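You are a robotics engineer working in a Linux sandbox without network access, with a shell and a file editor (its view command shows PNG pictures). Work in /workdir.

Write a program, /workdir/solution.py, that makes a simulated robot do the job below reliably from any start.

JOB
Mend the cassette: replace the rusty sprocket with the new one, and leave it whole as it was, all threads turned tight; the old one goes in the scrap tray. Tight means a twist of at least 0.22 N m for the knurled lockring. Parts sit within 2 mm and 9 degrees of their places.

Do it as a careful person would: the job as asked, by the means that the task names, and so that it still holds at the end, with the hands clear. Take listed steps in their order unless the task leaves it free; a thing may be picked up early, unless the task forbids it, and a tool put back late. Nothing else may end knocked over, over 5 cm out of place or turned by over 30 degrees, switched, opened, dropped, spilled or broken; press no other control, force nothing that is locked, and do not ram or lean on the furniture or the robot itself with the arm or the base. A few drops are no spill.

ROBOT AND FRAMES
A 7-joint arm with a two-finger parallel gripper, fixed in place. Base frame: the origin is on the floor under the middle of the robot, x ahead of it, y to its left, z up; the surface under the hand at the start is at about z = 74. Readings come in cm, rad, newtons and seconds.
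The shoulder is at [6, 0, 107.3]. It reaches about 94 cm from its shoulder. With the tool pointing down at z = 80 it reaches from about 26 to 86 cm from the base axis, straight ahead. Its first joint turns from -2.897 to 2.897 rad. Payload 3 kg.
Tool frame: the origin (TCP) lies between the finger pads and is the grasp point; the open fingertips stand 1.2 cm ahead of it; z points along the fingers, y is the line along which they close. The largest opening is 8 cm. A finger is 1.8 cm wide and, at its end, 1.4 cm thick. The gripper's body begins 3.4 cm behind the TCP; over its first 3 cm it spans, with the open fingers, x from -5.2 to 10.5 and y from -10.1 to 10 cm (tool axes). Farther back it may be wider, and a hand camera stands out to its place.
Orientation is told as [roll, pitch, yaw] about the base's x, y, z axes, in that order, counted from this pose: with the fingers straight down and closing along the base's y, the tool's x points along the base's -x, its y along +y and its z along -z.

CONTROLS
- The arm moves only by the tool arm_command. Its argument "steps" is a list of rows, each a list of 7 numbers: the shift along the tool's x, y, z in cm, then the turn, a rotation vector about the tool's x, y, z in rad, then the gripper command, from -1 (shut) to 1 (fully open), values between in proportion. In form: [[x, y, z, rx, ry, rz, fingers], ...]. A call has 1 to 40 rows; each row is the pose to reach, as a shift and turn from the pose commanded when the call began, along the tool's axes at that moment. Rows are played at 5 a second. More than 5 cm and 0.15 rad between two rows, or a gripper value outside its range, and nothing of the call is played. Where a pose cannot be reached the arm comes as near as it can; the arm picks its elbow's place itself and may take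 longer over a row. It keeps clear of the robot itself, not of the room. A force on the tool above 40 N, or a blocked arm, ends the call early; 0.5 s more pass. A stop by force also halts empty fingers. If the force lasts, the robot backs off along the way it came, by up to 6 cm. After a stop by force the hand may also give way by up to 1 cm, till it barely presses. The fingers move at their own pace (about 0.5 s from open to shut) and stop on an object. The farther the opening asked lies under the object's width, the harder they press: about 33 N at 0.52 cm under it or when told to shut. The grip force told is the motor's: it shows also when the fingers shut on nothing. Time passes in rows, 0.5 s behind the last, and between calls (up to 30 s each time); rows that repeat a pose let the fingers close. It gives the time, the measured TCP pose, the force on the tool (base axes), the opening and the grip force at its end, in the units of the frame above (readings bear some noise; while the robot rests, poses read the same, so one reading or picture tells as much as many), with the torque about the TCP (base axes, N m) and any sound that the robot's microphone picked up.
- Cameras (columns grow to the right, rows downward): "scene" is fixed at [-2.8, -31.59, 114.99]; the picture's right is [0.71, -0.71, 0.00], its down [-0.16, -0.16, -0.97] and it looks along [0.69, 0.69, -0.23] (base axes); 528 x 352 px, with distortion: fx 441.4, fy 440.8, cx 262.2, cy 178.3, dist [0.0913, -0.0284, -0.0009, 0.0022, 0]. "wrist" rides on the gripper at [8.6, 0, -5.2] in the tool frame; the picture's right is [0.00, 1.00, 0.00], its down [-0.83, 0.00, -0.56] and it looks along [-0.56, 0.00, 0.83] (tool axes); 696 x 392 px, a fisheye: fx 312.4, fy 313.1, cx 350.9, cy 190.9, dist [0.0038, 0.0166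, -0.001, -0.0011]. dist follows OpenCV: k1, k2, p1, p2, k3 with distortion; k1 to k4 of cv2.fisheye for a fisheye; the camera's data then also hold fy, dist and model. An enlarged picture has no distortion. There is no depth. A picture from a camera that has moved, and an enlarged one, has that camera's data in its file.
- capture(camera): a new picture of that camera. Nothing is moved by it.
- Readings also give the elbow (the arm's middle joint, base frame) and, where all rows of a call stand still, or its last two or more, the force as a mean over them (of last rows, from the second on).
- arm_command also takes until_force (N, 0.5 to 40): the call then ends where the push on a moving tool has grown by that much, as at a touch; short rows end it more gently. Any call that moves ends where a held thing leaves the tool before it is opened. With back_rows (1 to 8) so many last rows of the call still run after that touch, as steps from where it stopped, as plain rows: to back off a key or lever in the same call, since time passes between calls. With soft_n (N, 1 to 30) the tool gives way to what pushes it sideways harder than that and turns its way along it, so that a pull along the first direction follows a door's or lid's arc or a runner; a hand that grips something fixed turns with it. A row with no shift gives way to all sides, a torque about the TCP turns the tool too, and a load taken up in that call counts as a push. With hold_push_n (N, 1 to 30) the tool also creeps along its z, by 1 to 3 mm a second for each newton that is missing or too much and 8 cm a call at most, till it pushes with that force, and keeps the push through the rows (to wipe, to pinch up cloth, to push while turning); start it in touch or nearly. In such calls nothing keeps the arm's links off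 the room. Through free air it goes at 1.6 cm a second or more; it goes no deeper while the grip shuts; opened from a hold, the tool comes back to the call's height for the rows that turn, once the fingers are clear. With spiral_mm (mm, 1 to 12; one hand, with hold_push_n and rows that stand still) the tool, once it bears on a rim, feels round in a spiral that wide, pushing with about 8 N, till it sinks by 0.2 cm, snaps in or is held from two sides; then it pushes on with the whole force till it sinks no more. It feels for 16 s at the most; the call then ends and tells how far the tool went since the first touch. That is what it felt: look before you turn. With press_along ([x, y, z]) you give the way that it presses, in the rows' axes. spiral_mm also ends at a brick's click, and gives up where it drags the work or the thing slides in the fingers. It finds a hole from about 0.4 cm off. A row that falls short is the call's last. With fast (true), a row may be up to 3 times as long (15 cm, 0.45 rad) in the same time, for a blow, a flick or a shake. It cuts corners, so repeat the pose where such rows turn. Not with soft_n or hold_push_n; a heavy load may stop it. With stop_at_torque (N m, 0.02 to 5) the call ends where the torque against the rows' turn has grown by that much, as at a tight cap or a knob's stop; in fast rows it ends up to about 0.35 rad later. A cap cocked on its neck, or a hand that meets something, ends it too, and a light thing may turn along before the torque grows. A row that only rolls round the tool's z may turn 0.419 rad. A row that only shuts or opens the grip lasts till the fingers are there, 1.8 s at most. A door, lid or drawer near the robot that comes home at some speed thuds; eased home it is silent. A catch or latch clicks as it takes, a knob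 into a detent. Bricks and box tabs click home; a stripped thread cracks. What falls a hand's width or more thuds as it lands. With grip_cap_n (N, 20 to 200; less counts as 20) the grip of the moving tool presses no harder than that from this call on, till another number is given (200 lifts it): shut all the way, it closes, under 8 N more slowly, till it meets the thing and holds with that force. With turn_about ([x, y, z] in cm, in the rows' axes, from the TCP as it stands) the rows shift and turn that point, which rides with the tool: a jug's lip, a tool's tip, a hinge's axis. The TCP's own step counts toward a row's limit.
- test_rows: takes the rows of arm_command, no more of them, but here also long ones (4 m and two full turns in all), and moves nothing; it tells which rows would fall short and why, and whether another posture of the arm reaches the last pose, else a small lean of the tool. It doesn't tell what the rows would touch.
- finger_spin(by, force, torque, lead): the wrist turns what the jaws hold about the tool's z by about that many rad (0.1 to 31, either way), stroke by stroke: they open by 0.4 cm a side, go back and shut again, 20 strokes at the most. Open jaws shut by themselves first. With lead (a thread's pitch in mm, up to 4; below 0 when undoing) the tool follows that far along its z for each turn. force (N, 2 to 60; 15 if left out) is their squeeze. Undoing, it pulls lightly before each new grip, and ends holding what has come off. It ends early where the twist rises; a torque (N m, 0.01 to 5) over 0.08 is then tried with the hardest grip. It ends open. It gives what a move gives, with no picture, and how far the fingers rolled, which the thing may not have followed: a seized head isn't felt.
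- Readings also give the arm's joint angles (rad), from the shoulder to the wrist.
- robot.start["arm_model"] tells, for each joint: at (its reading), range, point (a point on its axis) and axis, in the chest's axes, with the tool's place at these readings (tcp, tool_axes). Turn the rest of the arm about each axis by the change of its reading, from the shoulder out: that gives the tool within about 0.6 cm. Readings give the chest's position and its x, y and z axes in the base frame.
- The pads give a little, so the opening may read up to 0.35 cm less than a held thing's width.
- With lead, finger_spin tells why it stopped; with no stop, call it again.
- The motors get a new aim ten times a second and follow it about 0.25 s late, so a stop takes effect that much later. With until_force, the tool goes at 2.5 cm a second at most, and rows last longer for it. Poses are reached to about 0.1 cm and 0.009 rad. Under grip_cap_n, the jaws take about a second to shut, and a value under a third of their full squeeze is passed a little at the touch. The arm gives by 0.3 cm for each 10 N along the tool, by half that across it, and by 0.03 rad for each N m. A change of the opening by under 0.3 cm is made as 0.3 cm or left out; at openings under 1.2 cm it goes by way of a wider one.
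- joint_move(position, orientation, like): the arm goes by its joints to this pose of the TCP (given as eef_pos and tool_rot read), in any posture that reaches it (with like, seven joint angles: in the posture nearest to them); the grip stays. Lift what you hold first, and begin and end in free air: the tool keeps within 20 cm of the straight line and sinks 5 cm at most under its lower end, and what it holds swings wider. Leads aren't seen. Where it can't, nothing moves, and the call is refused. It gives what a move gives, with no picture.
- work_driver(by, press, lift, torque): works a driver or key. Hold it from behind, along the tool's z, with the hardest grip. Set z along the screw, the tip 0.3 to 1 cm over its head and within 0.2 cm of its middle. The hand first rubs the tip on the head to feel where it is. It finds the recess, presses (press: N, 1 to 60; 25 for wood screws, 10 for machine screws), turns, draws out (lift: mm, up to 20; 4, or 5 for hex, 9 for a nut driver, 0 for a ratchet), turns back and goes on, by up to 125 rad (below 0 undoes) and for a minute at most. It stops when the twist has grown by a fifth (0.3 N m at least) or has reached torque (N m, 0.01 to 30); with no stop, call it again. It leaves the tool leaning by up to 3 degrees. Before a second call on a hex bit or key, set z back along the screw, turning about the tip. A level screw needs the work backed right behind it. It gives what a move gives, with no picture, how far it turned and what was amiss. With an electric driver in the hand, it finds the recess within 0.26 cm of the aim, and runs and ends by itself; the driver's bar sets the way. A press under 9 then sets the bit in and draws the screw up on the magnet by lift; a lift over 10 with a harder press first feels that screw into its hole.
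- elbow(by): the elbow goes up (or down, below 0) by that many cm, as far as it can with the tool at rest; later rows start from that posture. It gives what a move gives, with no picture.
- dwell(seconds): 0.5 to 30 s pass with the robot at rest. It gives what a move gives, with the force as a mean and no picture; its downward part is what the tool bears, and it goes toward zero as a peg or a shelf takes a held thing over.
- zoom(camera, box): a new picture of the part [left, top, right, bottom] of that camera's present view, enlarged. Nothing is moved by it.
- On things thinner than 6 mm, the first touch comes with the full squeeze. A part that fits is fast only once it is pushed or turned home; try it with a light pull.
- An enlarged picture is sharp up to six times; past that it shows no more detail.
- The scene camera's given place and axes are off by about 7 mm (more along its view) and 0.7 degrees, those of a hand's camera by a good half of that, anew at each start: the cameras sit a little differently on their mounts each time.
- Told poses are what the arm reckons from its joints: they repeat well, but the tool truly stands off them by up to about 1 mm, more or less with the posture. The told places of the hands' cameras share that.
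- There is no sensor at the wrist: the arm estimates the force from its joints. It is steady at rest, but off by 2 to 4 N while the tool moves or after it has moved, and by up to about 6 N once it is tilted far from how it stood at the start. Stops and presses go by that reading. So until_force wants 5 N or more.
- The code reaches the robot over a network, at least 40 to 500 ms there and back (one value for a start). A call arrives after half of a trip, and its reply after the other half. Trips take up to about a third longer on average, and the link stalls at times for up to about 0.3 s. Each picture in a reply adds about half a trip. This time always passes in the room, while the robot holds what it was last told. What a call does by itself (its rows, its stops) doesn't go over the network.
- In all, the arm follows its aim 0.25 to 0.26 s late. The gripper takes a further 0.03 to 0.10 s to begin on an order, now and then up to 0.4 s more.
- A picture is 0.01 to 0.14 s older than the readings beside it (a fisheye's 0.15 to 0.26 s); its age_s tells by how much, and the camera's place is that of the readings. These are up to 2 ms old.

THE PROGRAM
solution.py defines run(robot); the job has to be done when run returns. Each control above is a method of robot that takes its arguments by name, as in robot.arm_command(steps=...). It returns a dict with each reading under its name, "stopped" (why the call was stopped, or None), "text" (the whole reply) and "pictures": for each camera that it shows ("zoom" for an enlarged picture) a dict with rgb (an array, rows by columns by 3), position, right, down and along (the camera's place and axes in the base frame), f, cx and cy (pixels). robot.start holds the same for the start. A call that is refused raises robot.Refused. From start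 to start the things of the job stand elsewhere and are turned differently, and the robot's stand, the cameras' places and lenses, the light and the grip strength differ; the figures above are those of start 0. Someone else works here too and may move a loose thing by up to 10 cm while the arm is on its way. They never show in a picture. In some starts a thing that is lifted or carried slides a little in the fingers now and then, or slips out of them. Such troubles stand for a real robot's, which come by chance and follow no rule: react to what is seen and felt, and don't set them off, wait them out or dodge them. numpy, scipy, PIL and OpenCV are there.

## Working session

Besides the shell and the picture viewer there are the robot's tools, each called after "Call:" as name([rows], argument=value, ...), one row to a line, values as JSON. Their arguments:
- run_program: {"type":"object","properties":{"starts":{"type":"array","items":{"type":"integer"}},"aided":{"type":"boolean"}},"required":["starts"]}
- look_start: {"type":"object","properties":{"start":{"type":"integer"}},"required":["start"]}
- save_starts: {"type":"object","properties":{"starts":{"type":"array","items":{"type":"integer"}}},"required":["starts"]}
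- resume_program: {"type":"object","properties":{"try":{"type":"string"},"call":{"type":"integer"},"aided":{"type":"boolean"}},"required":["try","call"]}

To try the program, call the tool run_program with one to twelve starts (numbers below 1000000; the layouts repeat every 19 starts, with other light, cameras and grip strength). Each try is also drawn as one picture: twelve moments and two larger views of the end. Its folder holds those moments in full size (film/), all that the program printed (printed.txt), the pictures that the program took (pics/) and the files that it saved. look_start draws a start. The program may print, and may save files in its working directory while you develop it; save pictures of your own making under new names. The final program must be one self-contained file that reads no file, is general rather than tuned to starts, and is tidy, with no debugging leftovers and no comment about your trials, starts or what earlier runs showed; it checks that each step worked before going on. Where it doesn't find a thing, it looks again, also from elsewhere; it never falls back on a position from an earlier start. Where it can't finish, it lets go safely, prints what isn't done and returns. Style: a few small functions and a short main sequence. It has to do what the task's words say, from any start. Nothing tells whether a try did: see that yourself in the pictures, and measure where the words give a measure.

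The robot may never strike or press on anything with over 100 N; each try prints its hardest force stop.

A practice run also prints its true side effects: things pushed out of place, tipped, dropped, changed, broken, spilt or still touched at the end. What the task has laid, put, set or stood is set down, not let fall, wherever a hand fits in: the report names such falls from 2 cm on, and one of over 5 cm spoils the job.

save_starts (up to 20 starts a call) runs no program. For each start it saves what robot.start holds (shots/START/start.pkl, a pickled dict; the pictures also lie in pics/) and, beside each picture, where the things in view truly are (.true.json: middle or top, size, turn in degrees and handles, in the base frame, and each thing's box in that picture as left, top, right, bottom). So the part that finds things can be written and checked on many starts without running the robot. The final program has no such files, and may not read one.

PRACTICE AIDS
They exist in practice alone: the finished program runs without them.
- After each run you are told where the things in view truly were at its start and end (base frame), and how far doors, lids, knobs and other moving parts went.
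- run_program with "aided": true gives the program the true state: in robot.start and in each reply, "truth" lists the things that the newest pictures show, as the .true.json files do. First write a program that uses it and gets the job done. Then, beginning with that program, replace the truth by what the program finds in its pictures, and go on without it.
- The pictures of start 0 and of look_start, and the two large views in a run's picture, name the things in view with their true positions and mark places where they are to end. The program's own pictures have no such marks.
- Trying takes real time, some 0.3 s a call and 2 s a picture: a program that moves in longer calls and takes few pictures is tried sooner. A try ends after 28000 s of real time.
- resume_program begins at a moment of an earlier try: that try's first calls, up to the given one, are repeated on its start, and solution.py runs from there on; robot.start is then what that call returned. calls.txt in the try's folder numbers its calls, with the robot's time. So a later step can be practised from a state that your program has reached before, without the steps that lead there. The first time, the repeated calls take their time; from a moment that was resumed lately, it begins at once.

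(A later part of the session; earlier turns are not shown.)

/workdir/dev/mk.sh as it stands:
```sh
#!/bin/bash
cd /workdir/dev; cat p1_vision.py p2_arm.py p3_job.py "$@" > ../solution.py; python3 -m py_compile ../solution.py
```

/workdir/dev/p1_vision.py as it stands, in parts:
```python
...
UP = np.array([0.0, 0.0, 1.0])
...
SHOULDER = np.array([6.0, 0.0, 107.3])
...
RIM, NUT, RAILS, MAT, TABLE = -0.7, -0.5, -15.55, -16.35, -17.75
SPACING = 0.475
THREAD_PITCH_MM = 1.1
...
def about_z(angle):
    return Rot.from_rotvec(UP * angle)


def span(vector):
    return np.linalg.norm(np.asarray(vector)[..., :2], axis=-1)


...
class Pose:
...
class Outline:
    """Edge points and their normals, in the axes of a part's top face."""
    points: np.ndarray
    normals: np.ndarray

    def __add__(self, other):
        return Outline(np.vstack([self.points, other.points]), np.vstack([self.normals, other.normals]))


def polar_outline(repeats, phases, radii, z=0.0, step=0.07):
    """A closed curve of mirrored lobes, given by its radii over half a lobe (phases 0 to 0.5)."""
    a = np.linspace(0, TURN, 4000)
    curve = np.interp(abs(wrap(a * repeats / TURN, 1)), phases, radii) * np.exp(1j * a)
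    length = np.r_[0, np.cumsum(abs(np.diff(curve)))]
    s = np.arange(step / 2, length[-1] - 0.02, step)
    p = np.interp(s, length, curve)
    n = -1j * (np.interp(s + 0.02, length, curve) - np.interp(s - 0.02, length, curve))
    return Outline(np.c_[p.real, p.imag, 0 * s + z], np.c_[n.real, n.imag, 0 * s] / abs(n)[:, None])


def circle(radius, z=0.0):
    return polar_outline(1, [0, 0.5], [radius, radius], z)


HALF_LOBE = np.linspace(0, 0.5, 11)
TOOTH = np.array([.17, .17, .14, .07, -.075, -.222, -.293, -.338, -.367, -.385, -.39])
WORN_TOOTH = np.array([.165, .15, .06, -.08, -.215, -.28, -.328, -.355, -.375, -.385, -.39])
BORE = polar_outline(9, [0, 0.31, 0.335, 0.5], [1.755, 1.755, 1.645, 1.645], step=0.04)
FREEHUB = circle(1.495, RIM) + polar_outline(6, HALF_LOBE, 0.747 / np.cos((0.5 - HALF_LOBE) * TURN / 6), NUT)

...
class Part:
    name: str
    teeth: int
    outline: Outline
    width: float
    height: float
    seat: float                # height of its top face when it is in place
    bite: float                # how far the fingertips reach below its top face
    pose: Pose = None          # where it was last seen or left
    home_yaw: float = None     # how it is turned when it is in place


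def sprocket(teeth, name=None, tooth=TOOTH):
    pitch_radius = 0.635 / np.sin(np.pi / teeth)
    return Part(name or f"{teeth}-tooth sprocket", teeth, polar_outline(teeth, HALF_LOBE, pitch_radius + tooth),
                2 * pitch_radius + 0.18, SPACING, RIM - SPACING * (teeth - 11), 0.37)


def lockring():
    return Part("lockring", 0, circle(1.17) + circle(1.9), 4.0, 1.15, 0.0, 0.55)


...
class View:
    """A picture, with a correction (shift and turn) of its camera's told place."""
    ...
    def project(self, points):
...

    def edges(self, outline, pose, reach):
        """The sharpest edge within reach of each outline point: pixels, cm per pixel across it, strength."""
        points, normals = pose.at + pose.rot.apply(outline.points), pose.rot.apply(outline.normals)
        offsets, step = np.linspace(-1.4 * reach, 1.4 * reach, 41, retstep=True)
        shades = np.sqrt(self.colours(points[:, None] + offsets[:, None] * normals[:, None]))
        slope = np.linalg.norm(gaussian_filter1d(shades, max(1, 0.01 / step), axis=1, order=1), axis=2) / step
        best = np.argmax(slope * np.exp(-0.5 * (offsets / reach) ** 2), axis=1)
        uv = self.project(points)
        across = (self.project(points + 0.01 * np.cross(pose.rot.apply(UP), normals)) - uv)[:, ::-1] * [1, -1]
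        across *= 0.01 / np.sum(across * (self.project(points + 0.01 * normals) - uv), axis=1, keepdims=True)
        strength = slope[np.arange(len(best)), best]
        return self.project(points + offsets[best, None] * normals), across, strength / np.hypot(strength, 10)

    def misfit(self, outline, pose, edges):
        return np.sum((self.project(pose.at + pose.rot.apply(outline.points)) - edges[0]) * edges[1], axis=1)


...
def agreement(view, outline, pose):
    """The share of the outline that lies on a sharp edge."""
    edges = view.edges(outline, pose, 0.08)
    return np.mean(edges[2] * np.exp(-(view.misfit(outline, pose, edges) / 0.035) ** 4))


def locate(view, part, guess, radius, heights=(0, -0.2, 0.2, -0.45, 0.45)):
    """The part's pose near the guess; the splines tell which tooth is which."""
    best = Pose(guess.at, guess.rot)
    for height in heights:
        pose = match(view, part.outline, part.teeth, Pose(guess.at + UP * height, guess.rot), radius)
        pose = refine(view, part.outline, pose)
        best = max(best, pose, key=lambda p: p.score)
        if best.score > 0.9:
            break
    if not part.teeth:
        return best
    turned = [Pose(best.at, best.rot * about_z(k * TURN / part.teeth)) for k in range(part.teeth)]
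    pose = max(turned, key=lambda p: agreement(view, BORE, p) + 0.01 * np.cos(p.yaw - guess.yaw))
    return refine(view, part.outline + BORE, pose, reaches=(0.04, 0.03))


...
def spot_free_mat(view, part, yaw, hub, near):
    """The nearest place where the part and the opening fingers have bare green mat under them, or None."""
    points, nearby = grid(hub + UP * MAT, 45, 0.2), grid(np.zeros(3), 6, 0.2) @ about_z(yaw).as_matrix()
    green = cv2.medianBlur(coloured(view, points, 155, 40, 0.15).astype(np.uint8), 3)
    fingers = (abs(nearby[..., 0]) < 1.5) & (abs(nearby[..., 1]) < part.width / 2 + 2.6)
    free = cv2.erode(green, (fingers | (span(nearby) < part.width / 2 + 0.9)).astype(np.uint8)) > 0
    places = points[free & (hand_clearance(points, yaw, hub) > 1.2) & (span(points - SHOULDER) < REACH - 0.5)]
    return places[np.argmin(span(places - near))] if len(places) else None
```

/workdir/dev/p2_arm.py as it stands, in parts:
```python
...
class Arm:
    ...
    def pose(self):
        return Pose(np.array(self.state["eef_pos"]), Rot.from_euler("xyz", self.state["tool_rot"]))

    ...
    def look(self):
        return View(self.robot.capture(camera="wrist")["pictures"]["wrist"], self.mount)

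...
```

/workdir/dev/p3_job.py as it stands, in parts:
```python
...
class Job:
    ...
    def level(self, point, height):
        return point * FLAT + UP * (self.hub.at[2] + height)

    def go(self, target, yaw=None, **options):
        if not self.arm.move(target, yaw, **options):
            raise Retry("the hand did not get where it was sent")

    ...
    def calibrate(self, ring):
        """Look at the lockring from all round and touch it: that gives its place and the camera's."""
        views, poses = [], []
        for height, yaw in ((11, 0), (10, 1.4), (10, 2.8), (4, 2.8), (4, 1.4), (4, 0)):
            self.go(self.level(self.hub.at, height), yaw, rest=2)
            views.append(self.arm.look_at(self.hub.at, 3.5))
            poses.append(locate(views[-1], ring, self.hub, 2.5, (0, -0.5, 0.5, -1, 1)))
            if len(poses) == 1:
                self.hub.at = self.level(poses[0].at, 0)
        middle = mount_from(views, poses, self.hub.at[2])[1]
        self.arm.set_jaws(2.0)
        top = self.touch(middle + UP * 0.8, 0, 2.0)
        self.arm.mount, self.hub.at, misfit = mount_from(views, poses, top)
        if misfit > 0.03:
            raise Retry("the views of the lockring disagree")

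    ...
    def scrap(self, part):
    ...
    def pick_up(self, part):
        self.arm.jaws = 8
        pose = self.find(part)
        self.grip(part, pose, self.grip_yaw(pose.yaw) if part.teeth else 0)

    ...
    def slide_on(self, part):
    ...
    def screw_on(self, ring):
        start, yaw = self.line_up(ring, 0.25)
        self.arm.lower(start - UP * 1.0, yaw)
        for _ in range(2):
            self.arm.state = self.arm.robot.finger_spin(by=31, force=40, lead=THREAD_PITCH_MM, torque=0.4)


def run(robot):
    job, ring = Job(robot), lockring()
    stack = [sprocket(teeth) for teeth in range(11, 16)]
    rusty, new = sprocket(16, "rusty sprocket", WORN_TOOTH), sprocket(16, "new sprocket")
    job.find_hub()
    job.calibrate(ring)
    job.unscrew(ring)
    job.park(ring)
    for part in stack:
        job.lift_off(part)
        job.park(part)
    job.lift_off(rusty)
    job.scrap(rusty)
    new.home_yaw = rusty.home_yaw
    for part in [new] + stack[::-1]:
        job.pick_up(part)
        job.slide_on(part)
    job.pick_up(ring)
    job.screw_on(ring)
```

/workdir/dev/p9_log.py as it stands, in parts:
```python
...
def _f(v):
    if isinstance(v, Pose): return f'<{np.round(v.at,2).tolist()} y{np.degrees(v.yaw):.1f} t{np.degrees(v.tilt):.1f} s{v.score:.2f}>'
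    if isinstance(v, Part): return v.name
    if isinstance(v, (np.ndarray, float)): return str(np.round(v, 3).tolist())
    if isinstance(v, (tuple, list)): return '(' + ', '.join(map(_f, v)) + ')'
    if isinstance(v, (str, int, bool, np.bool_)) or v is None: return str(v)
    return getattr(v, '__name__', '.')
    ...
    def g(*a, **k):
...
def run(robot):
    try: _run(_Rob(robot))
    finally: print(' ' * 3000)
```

Call:
run_program(starts=[3], aided=true)

```text
start 3: the program crashed; ended at 256 s after 138 calls; force stops 0; side effects: sprocket is still touched; picture: runs/011_start3/film.png
truly, at the start (base frame, cm): new sprocket middle [70.6, 14.4, 76.4], turned -90.0 degrees; fifteen tooth sprocket middle [64.6, 31.4, 88.9], turned -90.0 degrees; fourteen tooth sprocket middle [64.6, 31.4, 89.4], turned -90.0 degrees; thirteen tooth sprocket middle [64.6, 31.4, 89.8], turned -90.0 degrees; twelve tooth sprocket middle [64.6, 31.4, 90.3], turned -90.0 degrees; eleven tooth sprocket middle [64.6, 31.4, 90.8], turned -90.0 degrees; knurled lockring middle [64.6, 31.4, 91.2], turned -90.0 degrees; rusty sprocket middle [64.6, 31.4, 88.4], turned -90.0 degrees; scrap tray top [57.6, 7.4, 75.8], turned 90.0 degrees; rear hub in its axle vice middle [64.6, 31.4, 83.7], turned -90.0 degrees; cassette work board middle [64.6, 31.4, 75.1], turned -90.0 degrees; scrap tray middle [57.6, 7.4, 76.8], turned -90.0 degrees
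truly, at the end (base frame, cm): new sprocket middle [70.6, 14.4, 76.4], turned -90.0 degrees; fifteen tooth sprocket middle [52.6, 31.5, 94.6], turned -88.0 degrees; fourteen tooth sprocket middle [54.4, 55.1, 75.6], turned -90.0 degrees; thirteen tooth sprocket middle [54.8, 46.7, 75.6], turned -89.0 degrees; twelve tooth sprocket middle [52.5, 38.8, 75.6], turned -90.0 degrees; eleven tooth sprocket middle [53.2, 24.4, 75.6], turned -89.0 degrees; knurled lockring middle [52.7, 31.4, 76.0], turned 91.0 degrees; rusty sprocket middle [64.6, 31.5, 88.4], turned -89.0 degrees; scrap tray top [57.6, 7.4, 75.8], turned 90.0 degrees; rear hub in its axle vice middle [64.6, 31.4, 83.7], turned -90.0 degrees; cassette work board middle [64.6, 31.4, 75.1], turned -90.0 degrees; scrap tray middle [57.6, 7.4, 76.8], turned -90.0 degrees; cassette leaflet middle [93.0, 28.6, 87.3], turned -91.0 degrees
                                                                                                                                                                                                                                                                                                                                                                                                                                                                                                                                                                                                                                                                                                                                                                                                                                                                                                                                                                                                                                                                                                                                                                                                                                                                                                                                                                                                                                                                                                                                                  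                                                                                                                                                                                                                                                                                                                                                                     
Traceback (most recent call last):
  File "solution.py", line 661, in run
    try: _run(_Rob(robot))
         ~~~~^^^^^^^^^^^^^
  File "solution.py", line 606, in run
    job.park(part)
    ~~~~~~~~^^^^^^
  File "solution.py", line 632, in g
    try: r = f(*a, **k)
             ~^^^^^^^^^
  File "solution.py", line 496, in park
    raise Retry("there is no free place on the mat")
<run_path>.Retry: there is no free place on the mat
```

```bash
cd /workdir; sed -i "s/    try: _run(_Rob(robot))/    import sys, traceback\n    out, sys.stdout = sys.stdout, open('log.txt', 'w')\n    try: _run(_Rob(robot))\n    except BaseException: traceback.print_exc(file=sys.stdout); print('CRASH', traceback.format_exc()[-300:], file=out)/; s/finally: print(' ' \* 3000)/finally: sys.stdout.close(); sys.stdout = out/" dev/p9_log.py; grep -v "  \. [0-9]*  \[" runs/011_start3/printed.txt | grep -v "#" | cut -c1-200 | head -48; ls runs/011_start3/pics | tail -2; cp runs/011_start3/pics/$(ls runs/011_start3/pics | tail -1) v1.png
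```

```text
   0    0.0 find_hub 
   0    0.0  spot_lockring -> [63.6, 31.6, 91.75]
   2    2.1  spot_lockring -> [64.15, 31.75, 91.75]
   2    2.1 calibrate lockring
   5    4.1  locate -> <[64.46, 31.72, 91.77] y1.6 t4.0 s0.68>
   8    7.7  locate -> <[64.3, 31.42, 91.7] y2.9 t1.5 s0.68>
  11   11.1  locate -> <[64.29, 31.33, 91.3] y-1.9 t0.3 s0.82>
  14   12.9  locate -> <[64.26, 31.29, 91.17] y0.7 t0.3 s0.84>
  17   16.3  locate -> <[64.33, 31.64, 91.23] y0.9 t0.9 s0.81>
  20   19.9  locate -> <[64.66, 31.68, 91.25] y6.4 t1.0 s0.71>
  20   19.9  mount_from -> ([0.474, 0.255, -0.627, 0.007, -0.045, 0.068], [64.509, 31.452, 91.75], 0.013)
  23   26.2      . 25 {'until_force': 5} [64.51, 31.43, 92.86] [-0.002, 0.0, 0.002] F[0.2, 1.3, 1.8] Tz0.07 op2.01 g0.0 stopped in row 13: the force on the tool changed by as much as was asked
  24   26.9  touch -> 91.66
  24   26.9  mount_from -> ([0.472, 0.205, -0.552, 0.007, -0.045, 0.068], [64.509, 31.452, 91.66], 0.013)
  24   26.9 unscrew lockring
  24   26.9  grip lockring <[64.51, 31.45, 91.66] y0.0 t0.0 s0.00> 0
  26   29.9      . 6 {'until_force': 8} [64.48, 31.46, 92.35] [-0.002, -0.002, -0.007] F[0.2, 1.5, 0.9] Tz-0.02 op4.9 g0.1 
  28   98.1     . finger_spin {'by': -31, 'force': 40, 'lead': -1.1} [64.55, 31.46, 92.67] [-0.011, 0.002, -2.093] F[-0.6, -1.2, 2.5] Tz0.1 op5.88 g0.1 fingers rolled: -16.755 | strokes: 6
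  29  114.9     . finger_spin {'by': -31, 'force': 40, 'lead': -1.1} [64.48, 31.46, 93.17] [-0.01, -0.002, -2.096] F[-0.9, -0.7, 0.2] Tz0.0 op3.85 g36.4 fingers rolled: -3.142 | strokes: 2 | stopped: 
  30  116.4 park lockring
  33  123.9  spot_free_mat -> [52.509, 31.452, 75.31]
  33  123.9  set_down lockring [52.509, 31.452, 75.31] 0
  36  126.0    locate -> <[52.44, 31.56, 80.21] y0.6 t1.1 s0.81>
  36  126.0   see_held -> <[52.44, 31.56, 80.21] y0.6 t1.1 s0.81>
  38  129.9      . 13 {'until_force': 5} [52.68, 31.39, 77.21] [-0.004, -0.005, 0.004] F[-0.9, -0.5, 0.8] Tz0.1 op3.85 g36.2 stopped in row 8: the force on the tool changed by as much as was asked
  38  129.9   release lockring
  40  132.8 lift_off 11-tooth sprocket
  44  136.3  see_hub -> <[64.59, 31.48, 91.66] y-4.9 t0.0 s0.75>
  44  136.3  grip 11-tooth sprocket <[64.59, 31.48, 90.96] y-90.0 t0.0 s0.00> 0.088
  46  139.9      . 5 {'until_force': 8} [64.62, 31.5, 91.82] [0.007, -0.002, 0.089] F[0.2, 0.3, 2.2] Tz0.05 op5.56 g0.0 
  48  143.1     . 5 {'until_force': 15} [64.62, 31.5, 92.88] [-0.007, 0.0, 0.089] F[1.3, -0.3, 0.0] Tz-0.09 op4.54 g35.4 
  51  144.9   locate -> <[64.49, 31.45, 97.75] y-94.4 t0.3 s0.84>
  51  144.9  see_held -> <[64.49, 31.45, 97.75] y-94.4 t0.3 s0.84>
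  51  144.9 park 11-tooth sprocket
  53  147.3  spot_free_mat -> [53.188, 24.478, 75.31]
  53  147.3  set_down 11-tooth sprocket [53.188, 24.478, 75.31] 0.089
  57  150.6    locate -> <[53.14, 24.45, 79.92] y-94.3 t0.8 s0.92>
  57  150.6   see_held -> <[53.14, 24.45, 79.92] y-94.3 t0.8 s0.92>
  59  155.2      . 13 {'until_force': 5} [53.22, 24.42, 76.7] [0.003, -0.002, 0.09] F[-0.2, 0.2, -1.0] Tz-0.02 op4.54 g35.7 stopped in row 10: the force on the tool changed by as much as was asked
  59  155.2   release 11-tooth sprocket
  61  158.1 lift_off 12-tooth sprocket
  65  161.7  see_hub -> <[64.54, 31.49, 91.66] y-4.9 t0.0 s0.85>
  65  161.7  grip 12-tooth sprocket <[64.54, 31.49, 90.48] y-90.0 t0.0 s0.00> 0.089
  67  165.2      . 6 {'until_force': 8} [64.58, 31.53, 91.33] [0.003, -0.002, 0.091] F[0.0, 0.8, -0.6] Tz0.16 op5.96 g0.1 
  69  168.3     . 7 {'until_force': 15} [64.59, 31.49, 92.83] [-0.004, 0.003, 0.091] F[0.5, -1.0, -0.8] Tz0.01 op4.95 g36.6 
  72  170.1   locate -> <[64.48, 31.5, 97.81] y-94.6 t0.3 s0.82>
  72  170.1  see_held -> <[64.48, 31.5, 97.81] y-94.6 t0.3 s0.82>
  72  170.1 park 12-tooth sprocket
159_wrist.json
159_wrist.png
```

View /workdir/v1.png

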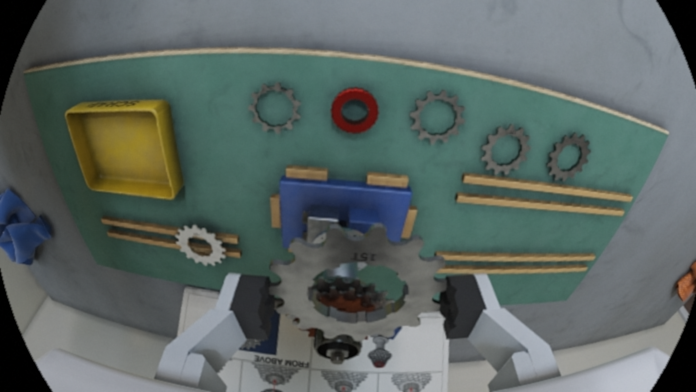

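```bash
cd /workdir/dev && python3 - <<'EOF'
s=open('p3_job.py').read()
s=s.replace("""        for height, yaw in ((11, 0), (10, 1.4), (10, 2.8), (4, 2.8), (4, 1.4), (4, 0)):
            self.go(self.level(self.hub.at, height), yaw, rest=2)
""","""        for *offset, yaw in ((-2, 0, 11, 0), (-5, 6, 7, 0), (0, -6, 7, 0), (0, 0, 9, 1.4),
                             (0, 0, 9, 2.8), (0, 0, 3, 2.8), (0, 0, 3, 1.4), (0, 0, 3, 0)):
            self.go(self.hub.at + offset, yaw, rest=2)
""")
open('p3_job.py','w').write(s)
s=open('p1_vision.py').read()
s=s.replace("    return places[np.argmin(span(places - near))] if len(places) else None","    cost = span(places - SHOULDER) + 5 * np.maximum(span(places - near) - 20, 0)\n    return places[np.argmin(cost)] if len(places) else None")
open('p1_vision.py','w').write(s)
EOF
cat > lg.sh <<'EOF'
#!/bin/bash
grep -v "  \. [0-9]*  \[.*g[0-9.]* $" /workdir/runs/$1/log.txt | sed 's/stopped in row \([0-9]*\): the force on the tool changed by as much as was asked/TOUCH\1/; s/-tooth sprocket/T/; s/until_force/uf/' | cut -c1-${2:-190}
EOF
chmod +x lg.sh; ./mk.sh p9_log.py
```

```text
(no output)
```

Call:
run_program(starts=[3], aided=true)

```text
start 3: the program ran to its end; ended at 296 s after 165 calls; force stops 0; side effects: sprocket worn is still touched; picture: runs/012_start3/film.png
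truly, at the start (base frame, cm): new sprocket middle [70.6, 14.4, 76.4], turned -90.0 degrees; fifteen tooth sprocket middle [64.6, 31.4, 88.9], turned -90.0 degrees; fourteen tooth sprocket middle [64.6, 31.4, 89.4], turned -90.0 degrees; thirteen tooth sprocket middle [64.6, 31.4, 89.8], turned -90.0 degrees; twelve tooth sprocket middle [64.6, 31.4, 90.3], turned -90.0 degrees; eleven tooth sprocket middle [64.6, 31.4, 90.8], turned -90.0 degrees; knurled lockring middle [64.6, 31.4, 91.2], turned -90.0 degrees; rusty sprocket middle [64.6, 31.4, 88.4], turned -90.0 degrees; scrap tray top [57.6, 7.4, 75.8], turned 90.0 degrees; rear hub in its axle vice middle [64.6, 31.4, 83.7], turned -90.0 degrees; cassette work board middle [64.6, 31.4, 75.1], turned -90.0 degrees; scrap tray middle [57.6, 7.4, 76.8], turned -90.0 degrees
truly, at the end (base frame, cm): new sprocket middle [70.6, 14.4, 76.4], turned -90.0 degrees; fifteen tooth sprocket middle [53.4, 59.0, 75.6], turned -90.0 degrees; fourteen tooth sprocket middle [52.6, 50.3, 75.6], turned -90.0 degrees; thirteen tooth sprocket middle [52.2, 42.0, 75.6], turned -90.0 degrees; twelve tooth sprocket middle [52.0, 32.1, 75.6], turned -90.0 degrees; eleven tooth sprocket middle [51.8, 24.5, 75.6], turned -89.0 degrees; knurled lockring middle [51.5, 17.6, 76.0], turned 92.0 degrees; rusty sprocket middle [64.6, 31.4, 97.6], turned -90.0 degrees; scrap tray top [57.6, 7.4, 75.8], turned 90.0 degrees; rear hub in its axle vice middle [64.6, 31.4, 83.7], turned -90.0 degrees; cassette work board middle [64.6, 31.4, 75.1], turned -90.0 degrees; cassette leaflet middle [93.0, 28.6, 87.3], turned -91.0 degrees; scrap tray middle [57.6, 7.4, 76.8], turned -90.0 degrees
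CRASH elf.see_held(part).yaw
           ~~~~~~~~~~~~~^^^^^^
  File "solution.py", line 634, in g
    try: r = f(*a, **k)
             ~^^^^^^^^^
  File "solution.py", line 461, in see_held
    raise Retry(f"the {part.name} is not in the fingers")
<run_path>.Retry: the rusty sprocket is not in the fingers
```

```bash
cd /workdir; dev/lg.sh 012_start3 260 | grep -v locate | sed -n '/scrap/,$p' | grep -v "# scrap" | tail -75
```

```text
  93  202.3  grip 13T <[64.55, 31.46, 90.0] y-90.0 t0.0 s0.00> 0.179
  95  205.9      . 6 {'uf': 8} [64.55, 31.5, 90.81] [0.002, 0.002, 0.183] F[1.0, -0.7, -0.1] Tz0.17 op6.42 g0.1 
  97  209.5     . 9 {'uf': 15} [64.56, 31.5, 92.85] [0.002, 0.002, 0.181] F[0.0, 2.4, -0.5] Tz0.1 op5.33 g36.0 
  99  211.2      # fourteen tooth sprocket ([64.6, 31.5, 89.4], -90.0, 0)
  99  211.2      # thirteen tooth sprocket ([64.5, 31.4, 97.7], -91.0, 1)
 100  211.2  see_held -> <[64.48, 31.49, 97.8] y-90.5 t0.4 s0.84>
 100  211.2 park 13T
 102  213.8     # thirteen tooth sprocket ([52.6, 31.4, 94.6], -91.0, 0)
 102  213.8  spot_free_mat -> [52.147, 42.059, 75.3]
 102  213.8  set_down 13T [52.147, 42.059, 75.3] 0.175
 105  217.2       # thirteen tooth sprocket ([52.2, 42.1, 79.9], -91.0, 1)
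 106  217.2   see_held -> <[52.12, 42.14, 80.04] y-90.7 t0.4 s0.93>
 108  221.6      . 13 {'uf': 5} [52.15, 42.02, 76.59] [0.002, -0.002, 0.18] F[-1.1, 1.5, 1.1] Tz0.18 op5.33 g36.2 TOUCH10
 108  221.6   release 13T
 110  224.3 lift_off 14T
 113  228.2      # thirteen tooth sprocket ([52.2, 42.0, 75.6], -90.0, 0)
 114  228.2  see_hub -> <[64.53, 31.46, 91.65] y0.2 t0.0 s0.86>
 114  228.2  grip 14T <[64.53, 31.46, 89.52] y-90.0 t0.0 s0.00> 0.178
 116  231.8      . 6 {'uf': 8} [64.6, 31.45, 90.36] [-0.002, 0.0, 0.175] F[1.5, 0.4, -0.9] Tz0.07 op6.83 g0.1 
 119  236.3     . 10 {'uf': 15} [64.52, 31.46, 92.82] [0.004, 0.0, 0.176] F[0.3, 0.5, -0.3] Tz0.0 op5.71 g36.1 
 121  238.0      # fifteen tooth sprocket ([64.6, 31.5, 88.9], -90.0, 0)
 121  238.0      # fourteen tooth sprocket ([64.6, 31.4, 97.7], -90.0, 1)
 121  238.0      # rusty sprocket ([64.6, 31.5, 88.4], -90.0, 0)
 122  238.0  see_held -> <[64.52, 31.48, 97.87] y-90.1 t0.6 s0.86>
 122  238.0 park 14T
 124  240.7     # fourteen tooth sprocket ([52.6, 31.4, 94.6], -90.0, 0)
 124  240.7  spot_free_mat -> [52.528, 50.261, 75.3]
 124  240.7  set_down 14T [52.528, 50.261, 75.3] 0.177
 127  244.7       # fourteen tooth sprocket ([52.7, 50.2, 79.9], -90.0, 0)
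 128  244.7   see_held -> <[52.62, 50.26, 79.99] y-89.8 t0.2 s0.94>
 130  248.9      . 12 {'uf': 5} [52.53, 50.25, 76.57] [0.0, 0.0, 0.173] F[-1.2, -0.3, -1.2] Tz-0.01 op5.71 g36.1 TOUCH9
 130  248.9   release 14T
 132  251.7 lift_off 15T
 135  256.0      # fourteen tooth sprocket ([52.6, 50.3, 75.6], -90.0, 0)
 136  256.0  see_hub -> <[64.52, 31.48, 91.65] y-0.1 t0.0 s0.85>
 136  256.0  grip 15T <[64.52, 31.48, 89.05] y-90.0 t0.0 s0.00> 0.173
 138  259.5      . 5 {'uf': 8} [64.54, 31.46, 89.87] [0.0, -0.005, 0.173] F[0.8, -2.2, -0.5] Tz0.06 op7.21 g0.1 
 140  264.1     . 12 {'uf': 15} [64.56, 31.49, 92.88] [0.0, -0.005, 0.173] F[2.0, 0.5, -1.8] Tz-0.03 op6.1 g35.9 
 142  265.8      # fifteen tooth sprocket ([64.6, 31.5, 97.6], -90.0, 1)
 143  265.8  see_held -> <[64.53, 31.53, 97.78] y-89.9 t0.8 s0.82>
 143  265.8 park 15T
 145  268.4     # fifteen tooth sprocket ([52.6, 31.4, 94.7], -90.0, 0)
 145  268.4  spot_free_mat -> [53.324, 59.081, 75.3]
 145  268.4  set_down 15T [53.324, 59.081, 75.3] 0.173
 148  273.0       # fifteen tooth sprocket ([53.4, 59.1, 79.8], -90.0, 0)
 149  273.0   see_held -> <[53.3, 59.14, 79.97] y-89.9 t0.4 s0.93>
 151  277.4      . 12 {'uf': 5} [53.32, 58.99, 76.6] [-0.002, 0.0, 0.178] F[-0.3, 0.7, 0.9] Tz-0.05 op6.1 g36.1 TOUCH10
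 151  277.4   release 15T
 153  280.3 lift_off rusty sprocket
 156  285.0      # fifteen tooth sprocket ([53.4, 59.0, 75.6], -90.0, 0)
 157  285.0  see_hub -> <[64.52, 31.46, 91.65] y-0.3 t0.0 s0.86>
 157  285.0  grip rusty sprocket <[64.52, 31.46, 88.57] y-90.0 t0.0 s0.00> 0.17
 159  288.4      . 5 {'uf': 8} [64.54, 31.52, 89.42] [0.0, 0.002, 0.169] F[0.4, -1.2, 0.2] Tz0.13 op7.6 g0.0 
 162  294.2     . 14 {'uf': 15} [64.59, 31.47, 92.87] [0.0, 0.002, 0.169] F[-0.1, 0.7, -0.7] Tz0.1 op6.5 g36.5 
 164  296.0      # rusty sprocket ([64.6, 31.4, 97.6], -90.0, 0)
 165  296.0   !! Retry in see_held: the rusty sprocket is not in the fingers
Traceback (most recent call last):
  File "solution.py", line 665, in run
    try: _run(_Rob(robot))
         ~~~~^^^^^^^^^^^^^
  File "solution.py", line 609, in run
    job.lift_off(rusty)
    ~~~~~~~~~~~~^^^^^^^
  File "solution.py", line 634, in g
    try: r = f(*a, **k)
             ~^^^^^^^^^
  File "solution.py", line 554, in lift_off
    seen = self.see_held(part).yaw
           ~~~~~~~~~~~~~^^^^^^
  File "solution.py", line 634, in g
    try: r = f(*a, **k)
             ~^^^^^^^^^
  File "solution.py", line 461, in see_held
    raise Retry(f"the {part.name} is not in the fingers")
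<run_path>.Retry: the rusty sprocket is not in the fingers
```

```bash
cd /workdir/dev; cat > tools.py <<'EOF'
import sys, re, json, glob, pickle, time
exec(open('/workdir/dev/p1_vision.py').read())
def pic(run, n):
    f = glob.glob(f'/workdir/runs/{run}/pics/{n:03d}_*.png')[-1]; c = json.load(open(f[:-3] + 'json'))
    c = {k: np.array(v) if isinstance(v, list) else v for k, v in c.items()}; c['rgb'] = cv2.imread(f)[..., ::-1].copy(); return c
def mount(run):
    l = [x for x in open(f'/workdir/runs/{run}/log.txt') if 'mount_from' in x][-1]
    return [np.array(v) for v in eval(l.split('->')[1])]
def sh(p): return f'{p.at.round(3)} yaw {np.degrees(p.yaw):.1f} tilt {np.degrees(p.tilt):.1f} sc {p.score:.2f}'
def draw(v, outline, pose, im=None, col=(0, 255, 255)):
    im = v.cam['rgb'][..., ::-1].copy() if im is None else im
    for p in v.project(pose.at + pose.rot.apply(outline.points)): cv2.circle(im, tuple(p.round().astype(int)), 1, col, -1)
    return im
def sheet(ims, cols, sz=600, name='/workdir/v1.png'):
    out = []
    for m in ims:
        k = sz / max(m.shape[:2]); m = cv2.resize(m, None, fx=k, fy=k, interpolation=cv2.INTER_AREA); out.append(m[:sz, :sz])
    h = max(m.shape[0] for m in out); out = [np.pad(m, ((0, h - m.shape[0]), (0, sz - m.shape[1]), (0, 0))) for m in out]
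    while len(out) % cols: out.append(out[0] * 0)
    cv2.imwrite(name, np.vstack([np.hstack(out[i:i + cols]) for i in range(0, len(out), cols)]))
def L(p): return pickle.load(open(f'/workdir/runs/{p}.pkl', 'rb'))
EOF
sed -i 's/return str(np.round(v, 3).tolist())/return str(np.round(v, 5 if np.size(v) == 6 else 3).tolist())/' p9_log.py
ls -l --time-style=full-iso ../runs/012_start3/ ../runs/012_start3/pics | cut -c30-| tail -3;  head -22 ../runs/012_start3/log.txt | grep -v "  \. \|#" | cut -c1-150; python3 - <<'EOF'
from tools import *
r='012_start3'; m,h,_=mount(r); print(m,h,_)
n=int(sorted(glob.glob(f'../runs/{r}/pics/*zoom.png'))[-1].split('/')[-1][:3]); v=View(pic(r,n),m)
part=sprocket(16,tooth=WORN_TOOTH); p=locate(v,part,Pose(np.array([64.5,31.45,97.8]),about_z(-1.57)),1.2); print(n,sh(p))
sheet([v.cam['rgb'][...,::-1],draw(v,part.outline+BORE,p)],2,800)
EOF
```

```text
77 1970-01-01 00:00:00.000000000 +0000 186_wrist.png
93 1970-01-01 00:00:00.000000000 +0000 187_zoom.json
24 1970-01-01 00:00:00.000000000 +0000 187_zoom.png
   0    0.0 find_hub 
   0    0.0  spot_lockring -> [63.6, 31.6, 91.75]
   2    2.2  spot_lockring -> [64.1, 31.8, 91.75]
   2    2.2 calibrate lockring
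   5    4.0  locate -> <[64.5, 31.79, 91.69] y8.5 t3.3 s0.68>
   8    6.0  locate -> <[64.56, 31.77, 91.32] y-2.1 t0.9 s0.68>
  11    8.5  locate -> <[64.59, 31.56, 91.5] y5.5 t2.2 s0.69>
[-0.257  0.138 -0.552  0.003  0.    -0.007] [64.553 31.457 91.65 ] 0.012
187 [64.477 31.47  97.76 ] yaw -21.3 tilt 1.0 sc 0.53
```

View /workdir/v1.png

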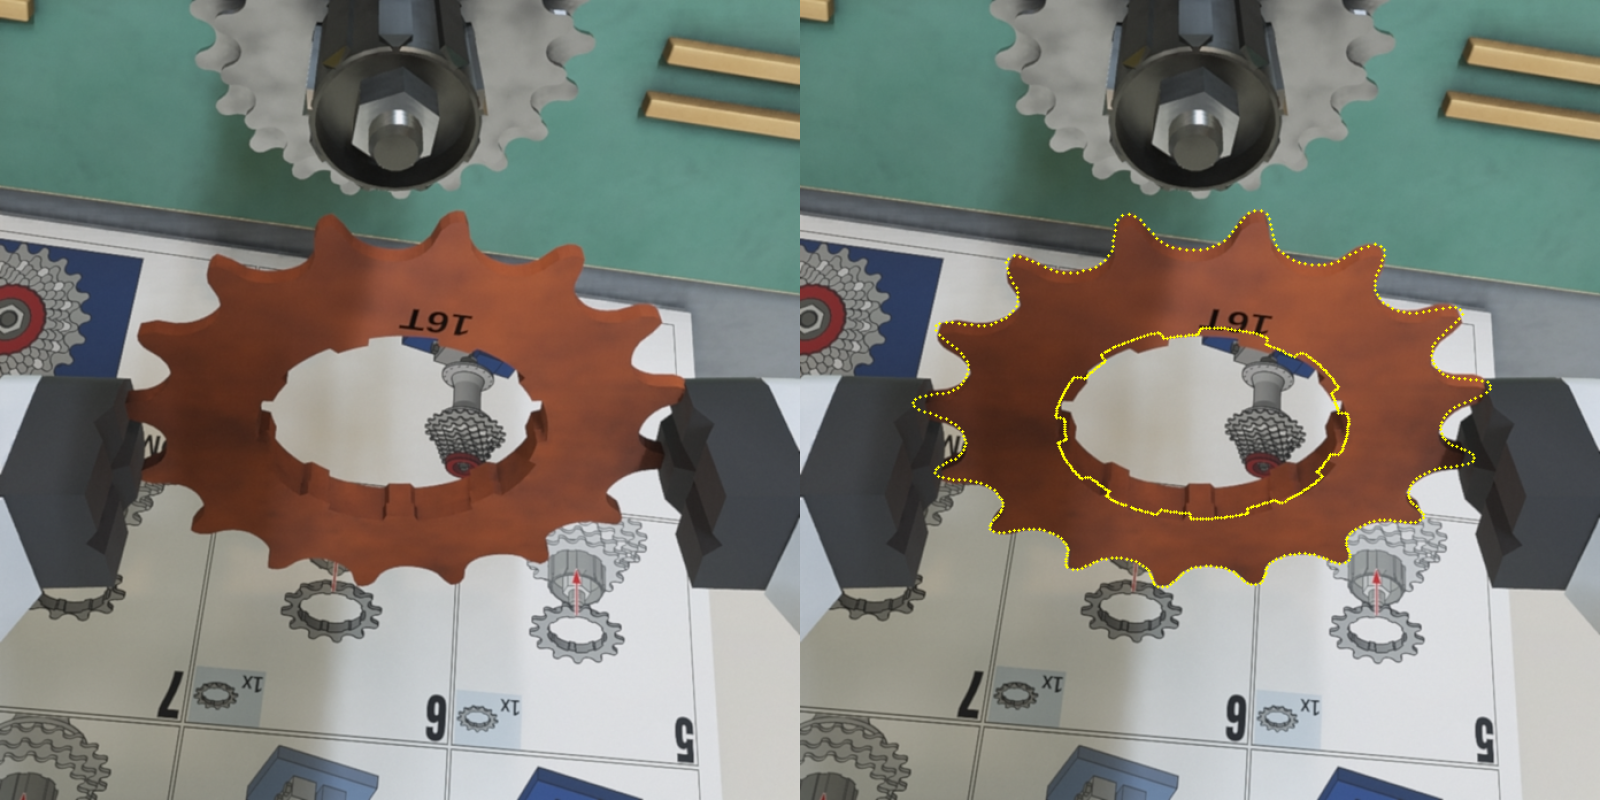

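```bash
cd /workdir/dev && python3 - <<'EOF'
s=open('p1_vision.py').read()
s=s.replace('''    normals: np.ndarray

    def __add__(self, other):
        return Outline(np.vstack([self.points, other.points]), np.vstack([self.normals, other.normals]))
''','''    normals: np.ndarray
    walls: np.ndarray    # depth of a wall that looks like the top face, so that its foot makes the edge

    def __add__(self, other):
        return Outline(np.r_[self.points, other.points], np.r_[self.normals, other.normals],
                       np.r_[self.walls, other.walls])
''')
s=s.replace("z=0.0, step=0.07):","z=0.0, step=0.07, wall=0.0):")
s=s.replace("/ abs(n)[:, None])","/ abs(n)[:, None], 0 * s + wall)")
s=s.replace("BORE = polar_outline(9, [0, 0.31, 0.335, 0.5], [1.755, 1.755, 1.645, 1.645], step=0.04)\n","")
s=s.replace("    outline: Outline\n","    outline: Outline\n    splines: Outline\n")
a=s.index('def sprocket('); b=s.index('def lockring')
s=s[:a]+'''def sprocket(teeth, name=None, rusty=False):
    pitch_radius = 0.635 / np.sin(np.pi / teeth)
    outline = polar_outline(teeth, HALF_LOBE, pitch_radius + (WORN_TOOTH if rusty else TOOTH), wall=PLATE * rusty)
    splines = polar_outline(9, [0, 0.31, 0.335, 0.5], [1.755, 1.755, 1.645, 1.645], step=0.04, wall=SPACING * rusty)
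    return Part(name or f"{teeth}-tooth sprocket", teeth, outline, splines,
                width=2 * pitch_radius + 0.18, height=SPACING, seat=RIM - SPACING * (teeth - 11), bite=0.37)


'''+s[b:]
s=s.replace("circle(1.17) + circle(1.9), 4.0, 1.15, 0.0, 0.55)","circle(1.17) + circle(1.9), None, width=4.0, height=1.15, seat=0.0, bite=0.55)")
s=s.replace("SPACING = 0.475","SPACING, PLATE = 0.475, 0.2")
s=s.replace("agreement(view, BORE, p)","agreement(view, part.splines, p)").replace("part.outline + BORE","part.outline + part.splines")
s=s.replace('''    def edges(self''','''    def place(self, outline, pose):
        points, normals = pose.at + pose.rot.apply(outline.points), pose.rot.apply(outline.normals)
        facing = np.sum(normals * (self.cam["position"] - points), axis=1) > 0
        return points - np.outer(facing * outline.walls, pose.rot.apply(UP)), normals

    def edges(self''')
s=s.replace('''        points, normals = pose.at + pose.rot.apply(outline.points), pose.rot.apply(outline.normals)
        offsets''','''        points, normals = self.place(outline, pose)
        offsets''')
s=s.replace("self.project(pose.at + pose.rot.apply(outline.points)) - edges[0]","self.project(self.place(outline, pose)[0]) - edges[0]")
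open('p1_vision.py','w').write(s)
s=open('p3_job.py').read()
s=s.replace('"rusty sprocket", WORN_TOOTH','"rusty sprocket", rusty=True')
open('p3_job.py','w').write(s)
EOF
python3 - <<'EOF'
from tools import *
r='012_start3'; m,h,_=mount(r); v=View(pic(r,187),m)
part=sprocket(16,rusty=True); p=locate(v,part,Pose(np.array([64.5,31.45,97.8]),about_z(-1.57)),1.2); print(sh(p))
EOF
cat > r1.py <<'EOF'
def run(robot):
    job, ring = Job(robot), lockring()
    stack = [sprocket(teeth) for teeth in range(11, 16)]
    rusty, new = sprocket(16, "rusty sprocket", True), sprocket(16, "new sprocket")
    job.arm.mount = np.array([-0.257, 0.138, -0.552, 0.003, 0.0003, -0.007]); job.hub = Pose(np.array([64.53, 31.46, 91.65]), about_z(0))
    for p, xy in zip([ring] + stack, [(51.5, 17.6), (51.8, 24.5), (52, 32.1), (52.2, 42), (52.6, 50.3), (53.4, 59)]):
        p.pose = Pose(np.array([*xy, 75.3 + p.height]), about_z(-np.pi / 2)); p.home_yaw = -np.pi / 2
    job.arm.jaws = 0; job.held_yaw = -np.pi / 2 - .17
    job.scrap(rusty)
    new.home_yaw = -np.pi / 2
    for part in [new] + stack[::-1]:
        job.pick_up(part)
        job.slide_on(part)
    job.pick_up(ring)
    job.screw_on(ring)
    job.arm.look()
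EOF
./mk.sh r1.py p9_log.py
```

```text
[64.613 31.499 97.738] yaw -88.8 tilt 0.3 sc 0.72
```

Call:
resume_program(try="012_start3", call=163, aided=true)

```text
start 3: the program ran to its end; ended at 594 s after 177 calls; force stops 0; side effects: none; picture: runs/013_start3/film.png
truly, at the start (base frame, cm): new sprocket middle [70.6, 14.4, 76.4], turned -90.0 degrees; fifteen tooth sprocket middle [64.6, 31.4, 88.9], turned -90.0 degrees; fourteen tooth sprocket middle [64.6, 31.4, 89.4], turned -90.0 degrees; thirteen tooth sprocket middle [64.6, 31.4, 89.8], turned -90.0 degrees; twelve tooth sprocket middle [64.6, 31.4, 90.3], turned -90.0 degrees; eleven tooth sprocket middle [64.6, 31.4, 90.8], turned -90.0 degrees; knurled lockring middle [64.6, 31.4, 91.2], turned -90.0 degrees; rusty sprocket middle [64.6, 31.4, 88.4], turned -90.0 degrees; scrap tray top [57.6, 7.4, 75.8], turned 90.0 degrees; rear hub in its axle vice middle [64.6, 31.4, 83.7], turned -90.0 degrees; cassette work board middle [64.6, 31.4, 75.1], turned -90.0 degrees; scrap tray middle [57.6, 7.4, 76.8], turned -90.0 degrees
truly, at the end (base frame, cm): new sprocket middle [64.6, 31.4, 88.4], turned -90.0 degrees; fifteen tooth sprocket middle [64.6, 31.4, 88.9], turned -90.0 degrees; fourteen tooth sprocket middle [64.6, 31.4, 89.4], turned -90.0 degrees; thirteen tooth sprocket middle [64.6, 31.4, 89.8], turned -90.0 degrees; twelve tooth sprocket middle [64.6, 31.4, 90.3], turned -90.0 degrees; eleven tooth sprocket middle [64.6, 31.4, 90.8], turned -90.0 degrees; knurled lockring middle [64.6, 31.4, 91.2], turned 75.0 degrees; rusty sprocket middle [57.6, 7.4, 76.0], turned -100.0 degrees; scrap tray top [57.6, 7.4, 75.8], turned 90.0 degrees; rear hub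 in its axle vice middle [64.6, 31.4, 83.7], turned -90.0 degrees; cassette work board middle [64.6, 31.4, 75.1], turned -90.0 degrees; cassette leaflet middle [93.0, 28.6, 87.3], turned -91.0 degrees; scrap tray middle [57.6, 7.4, 76.8], turned -90.0 degrees
```

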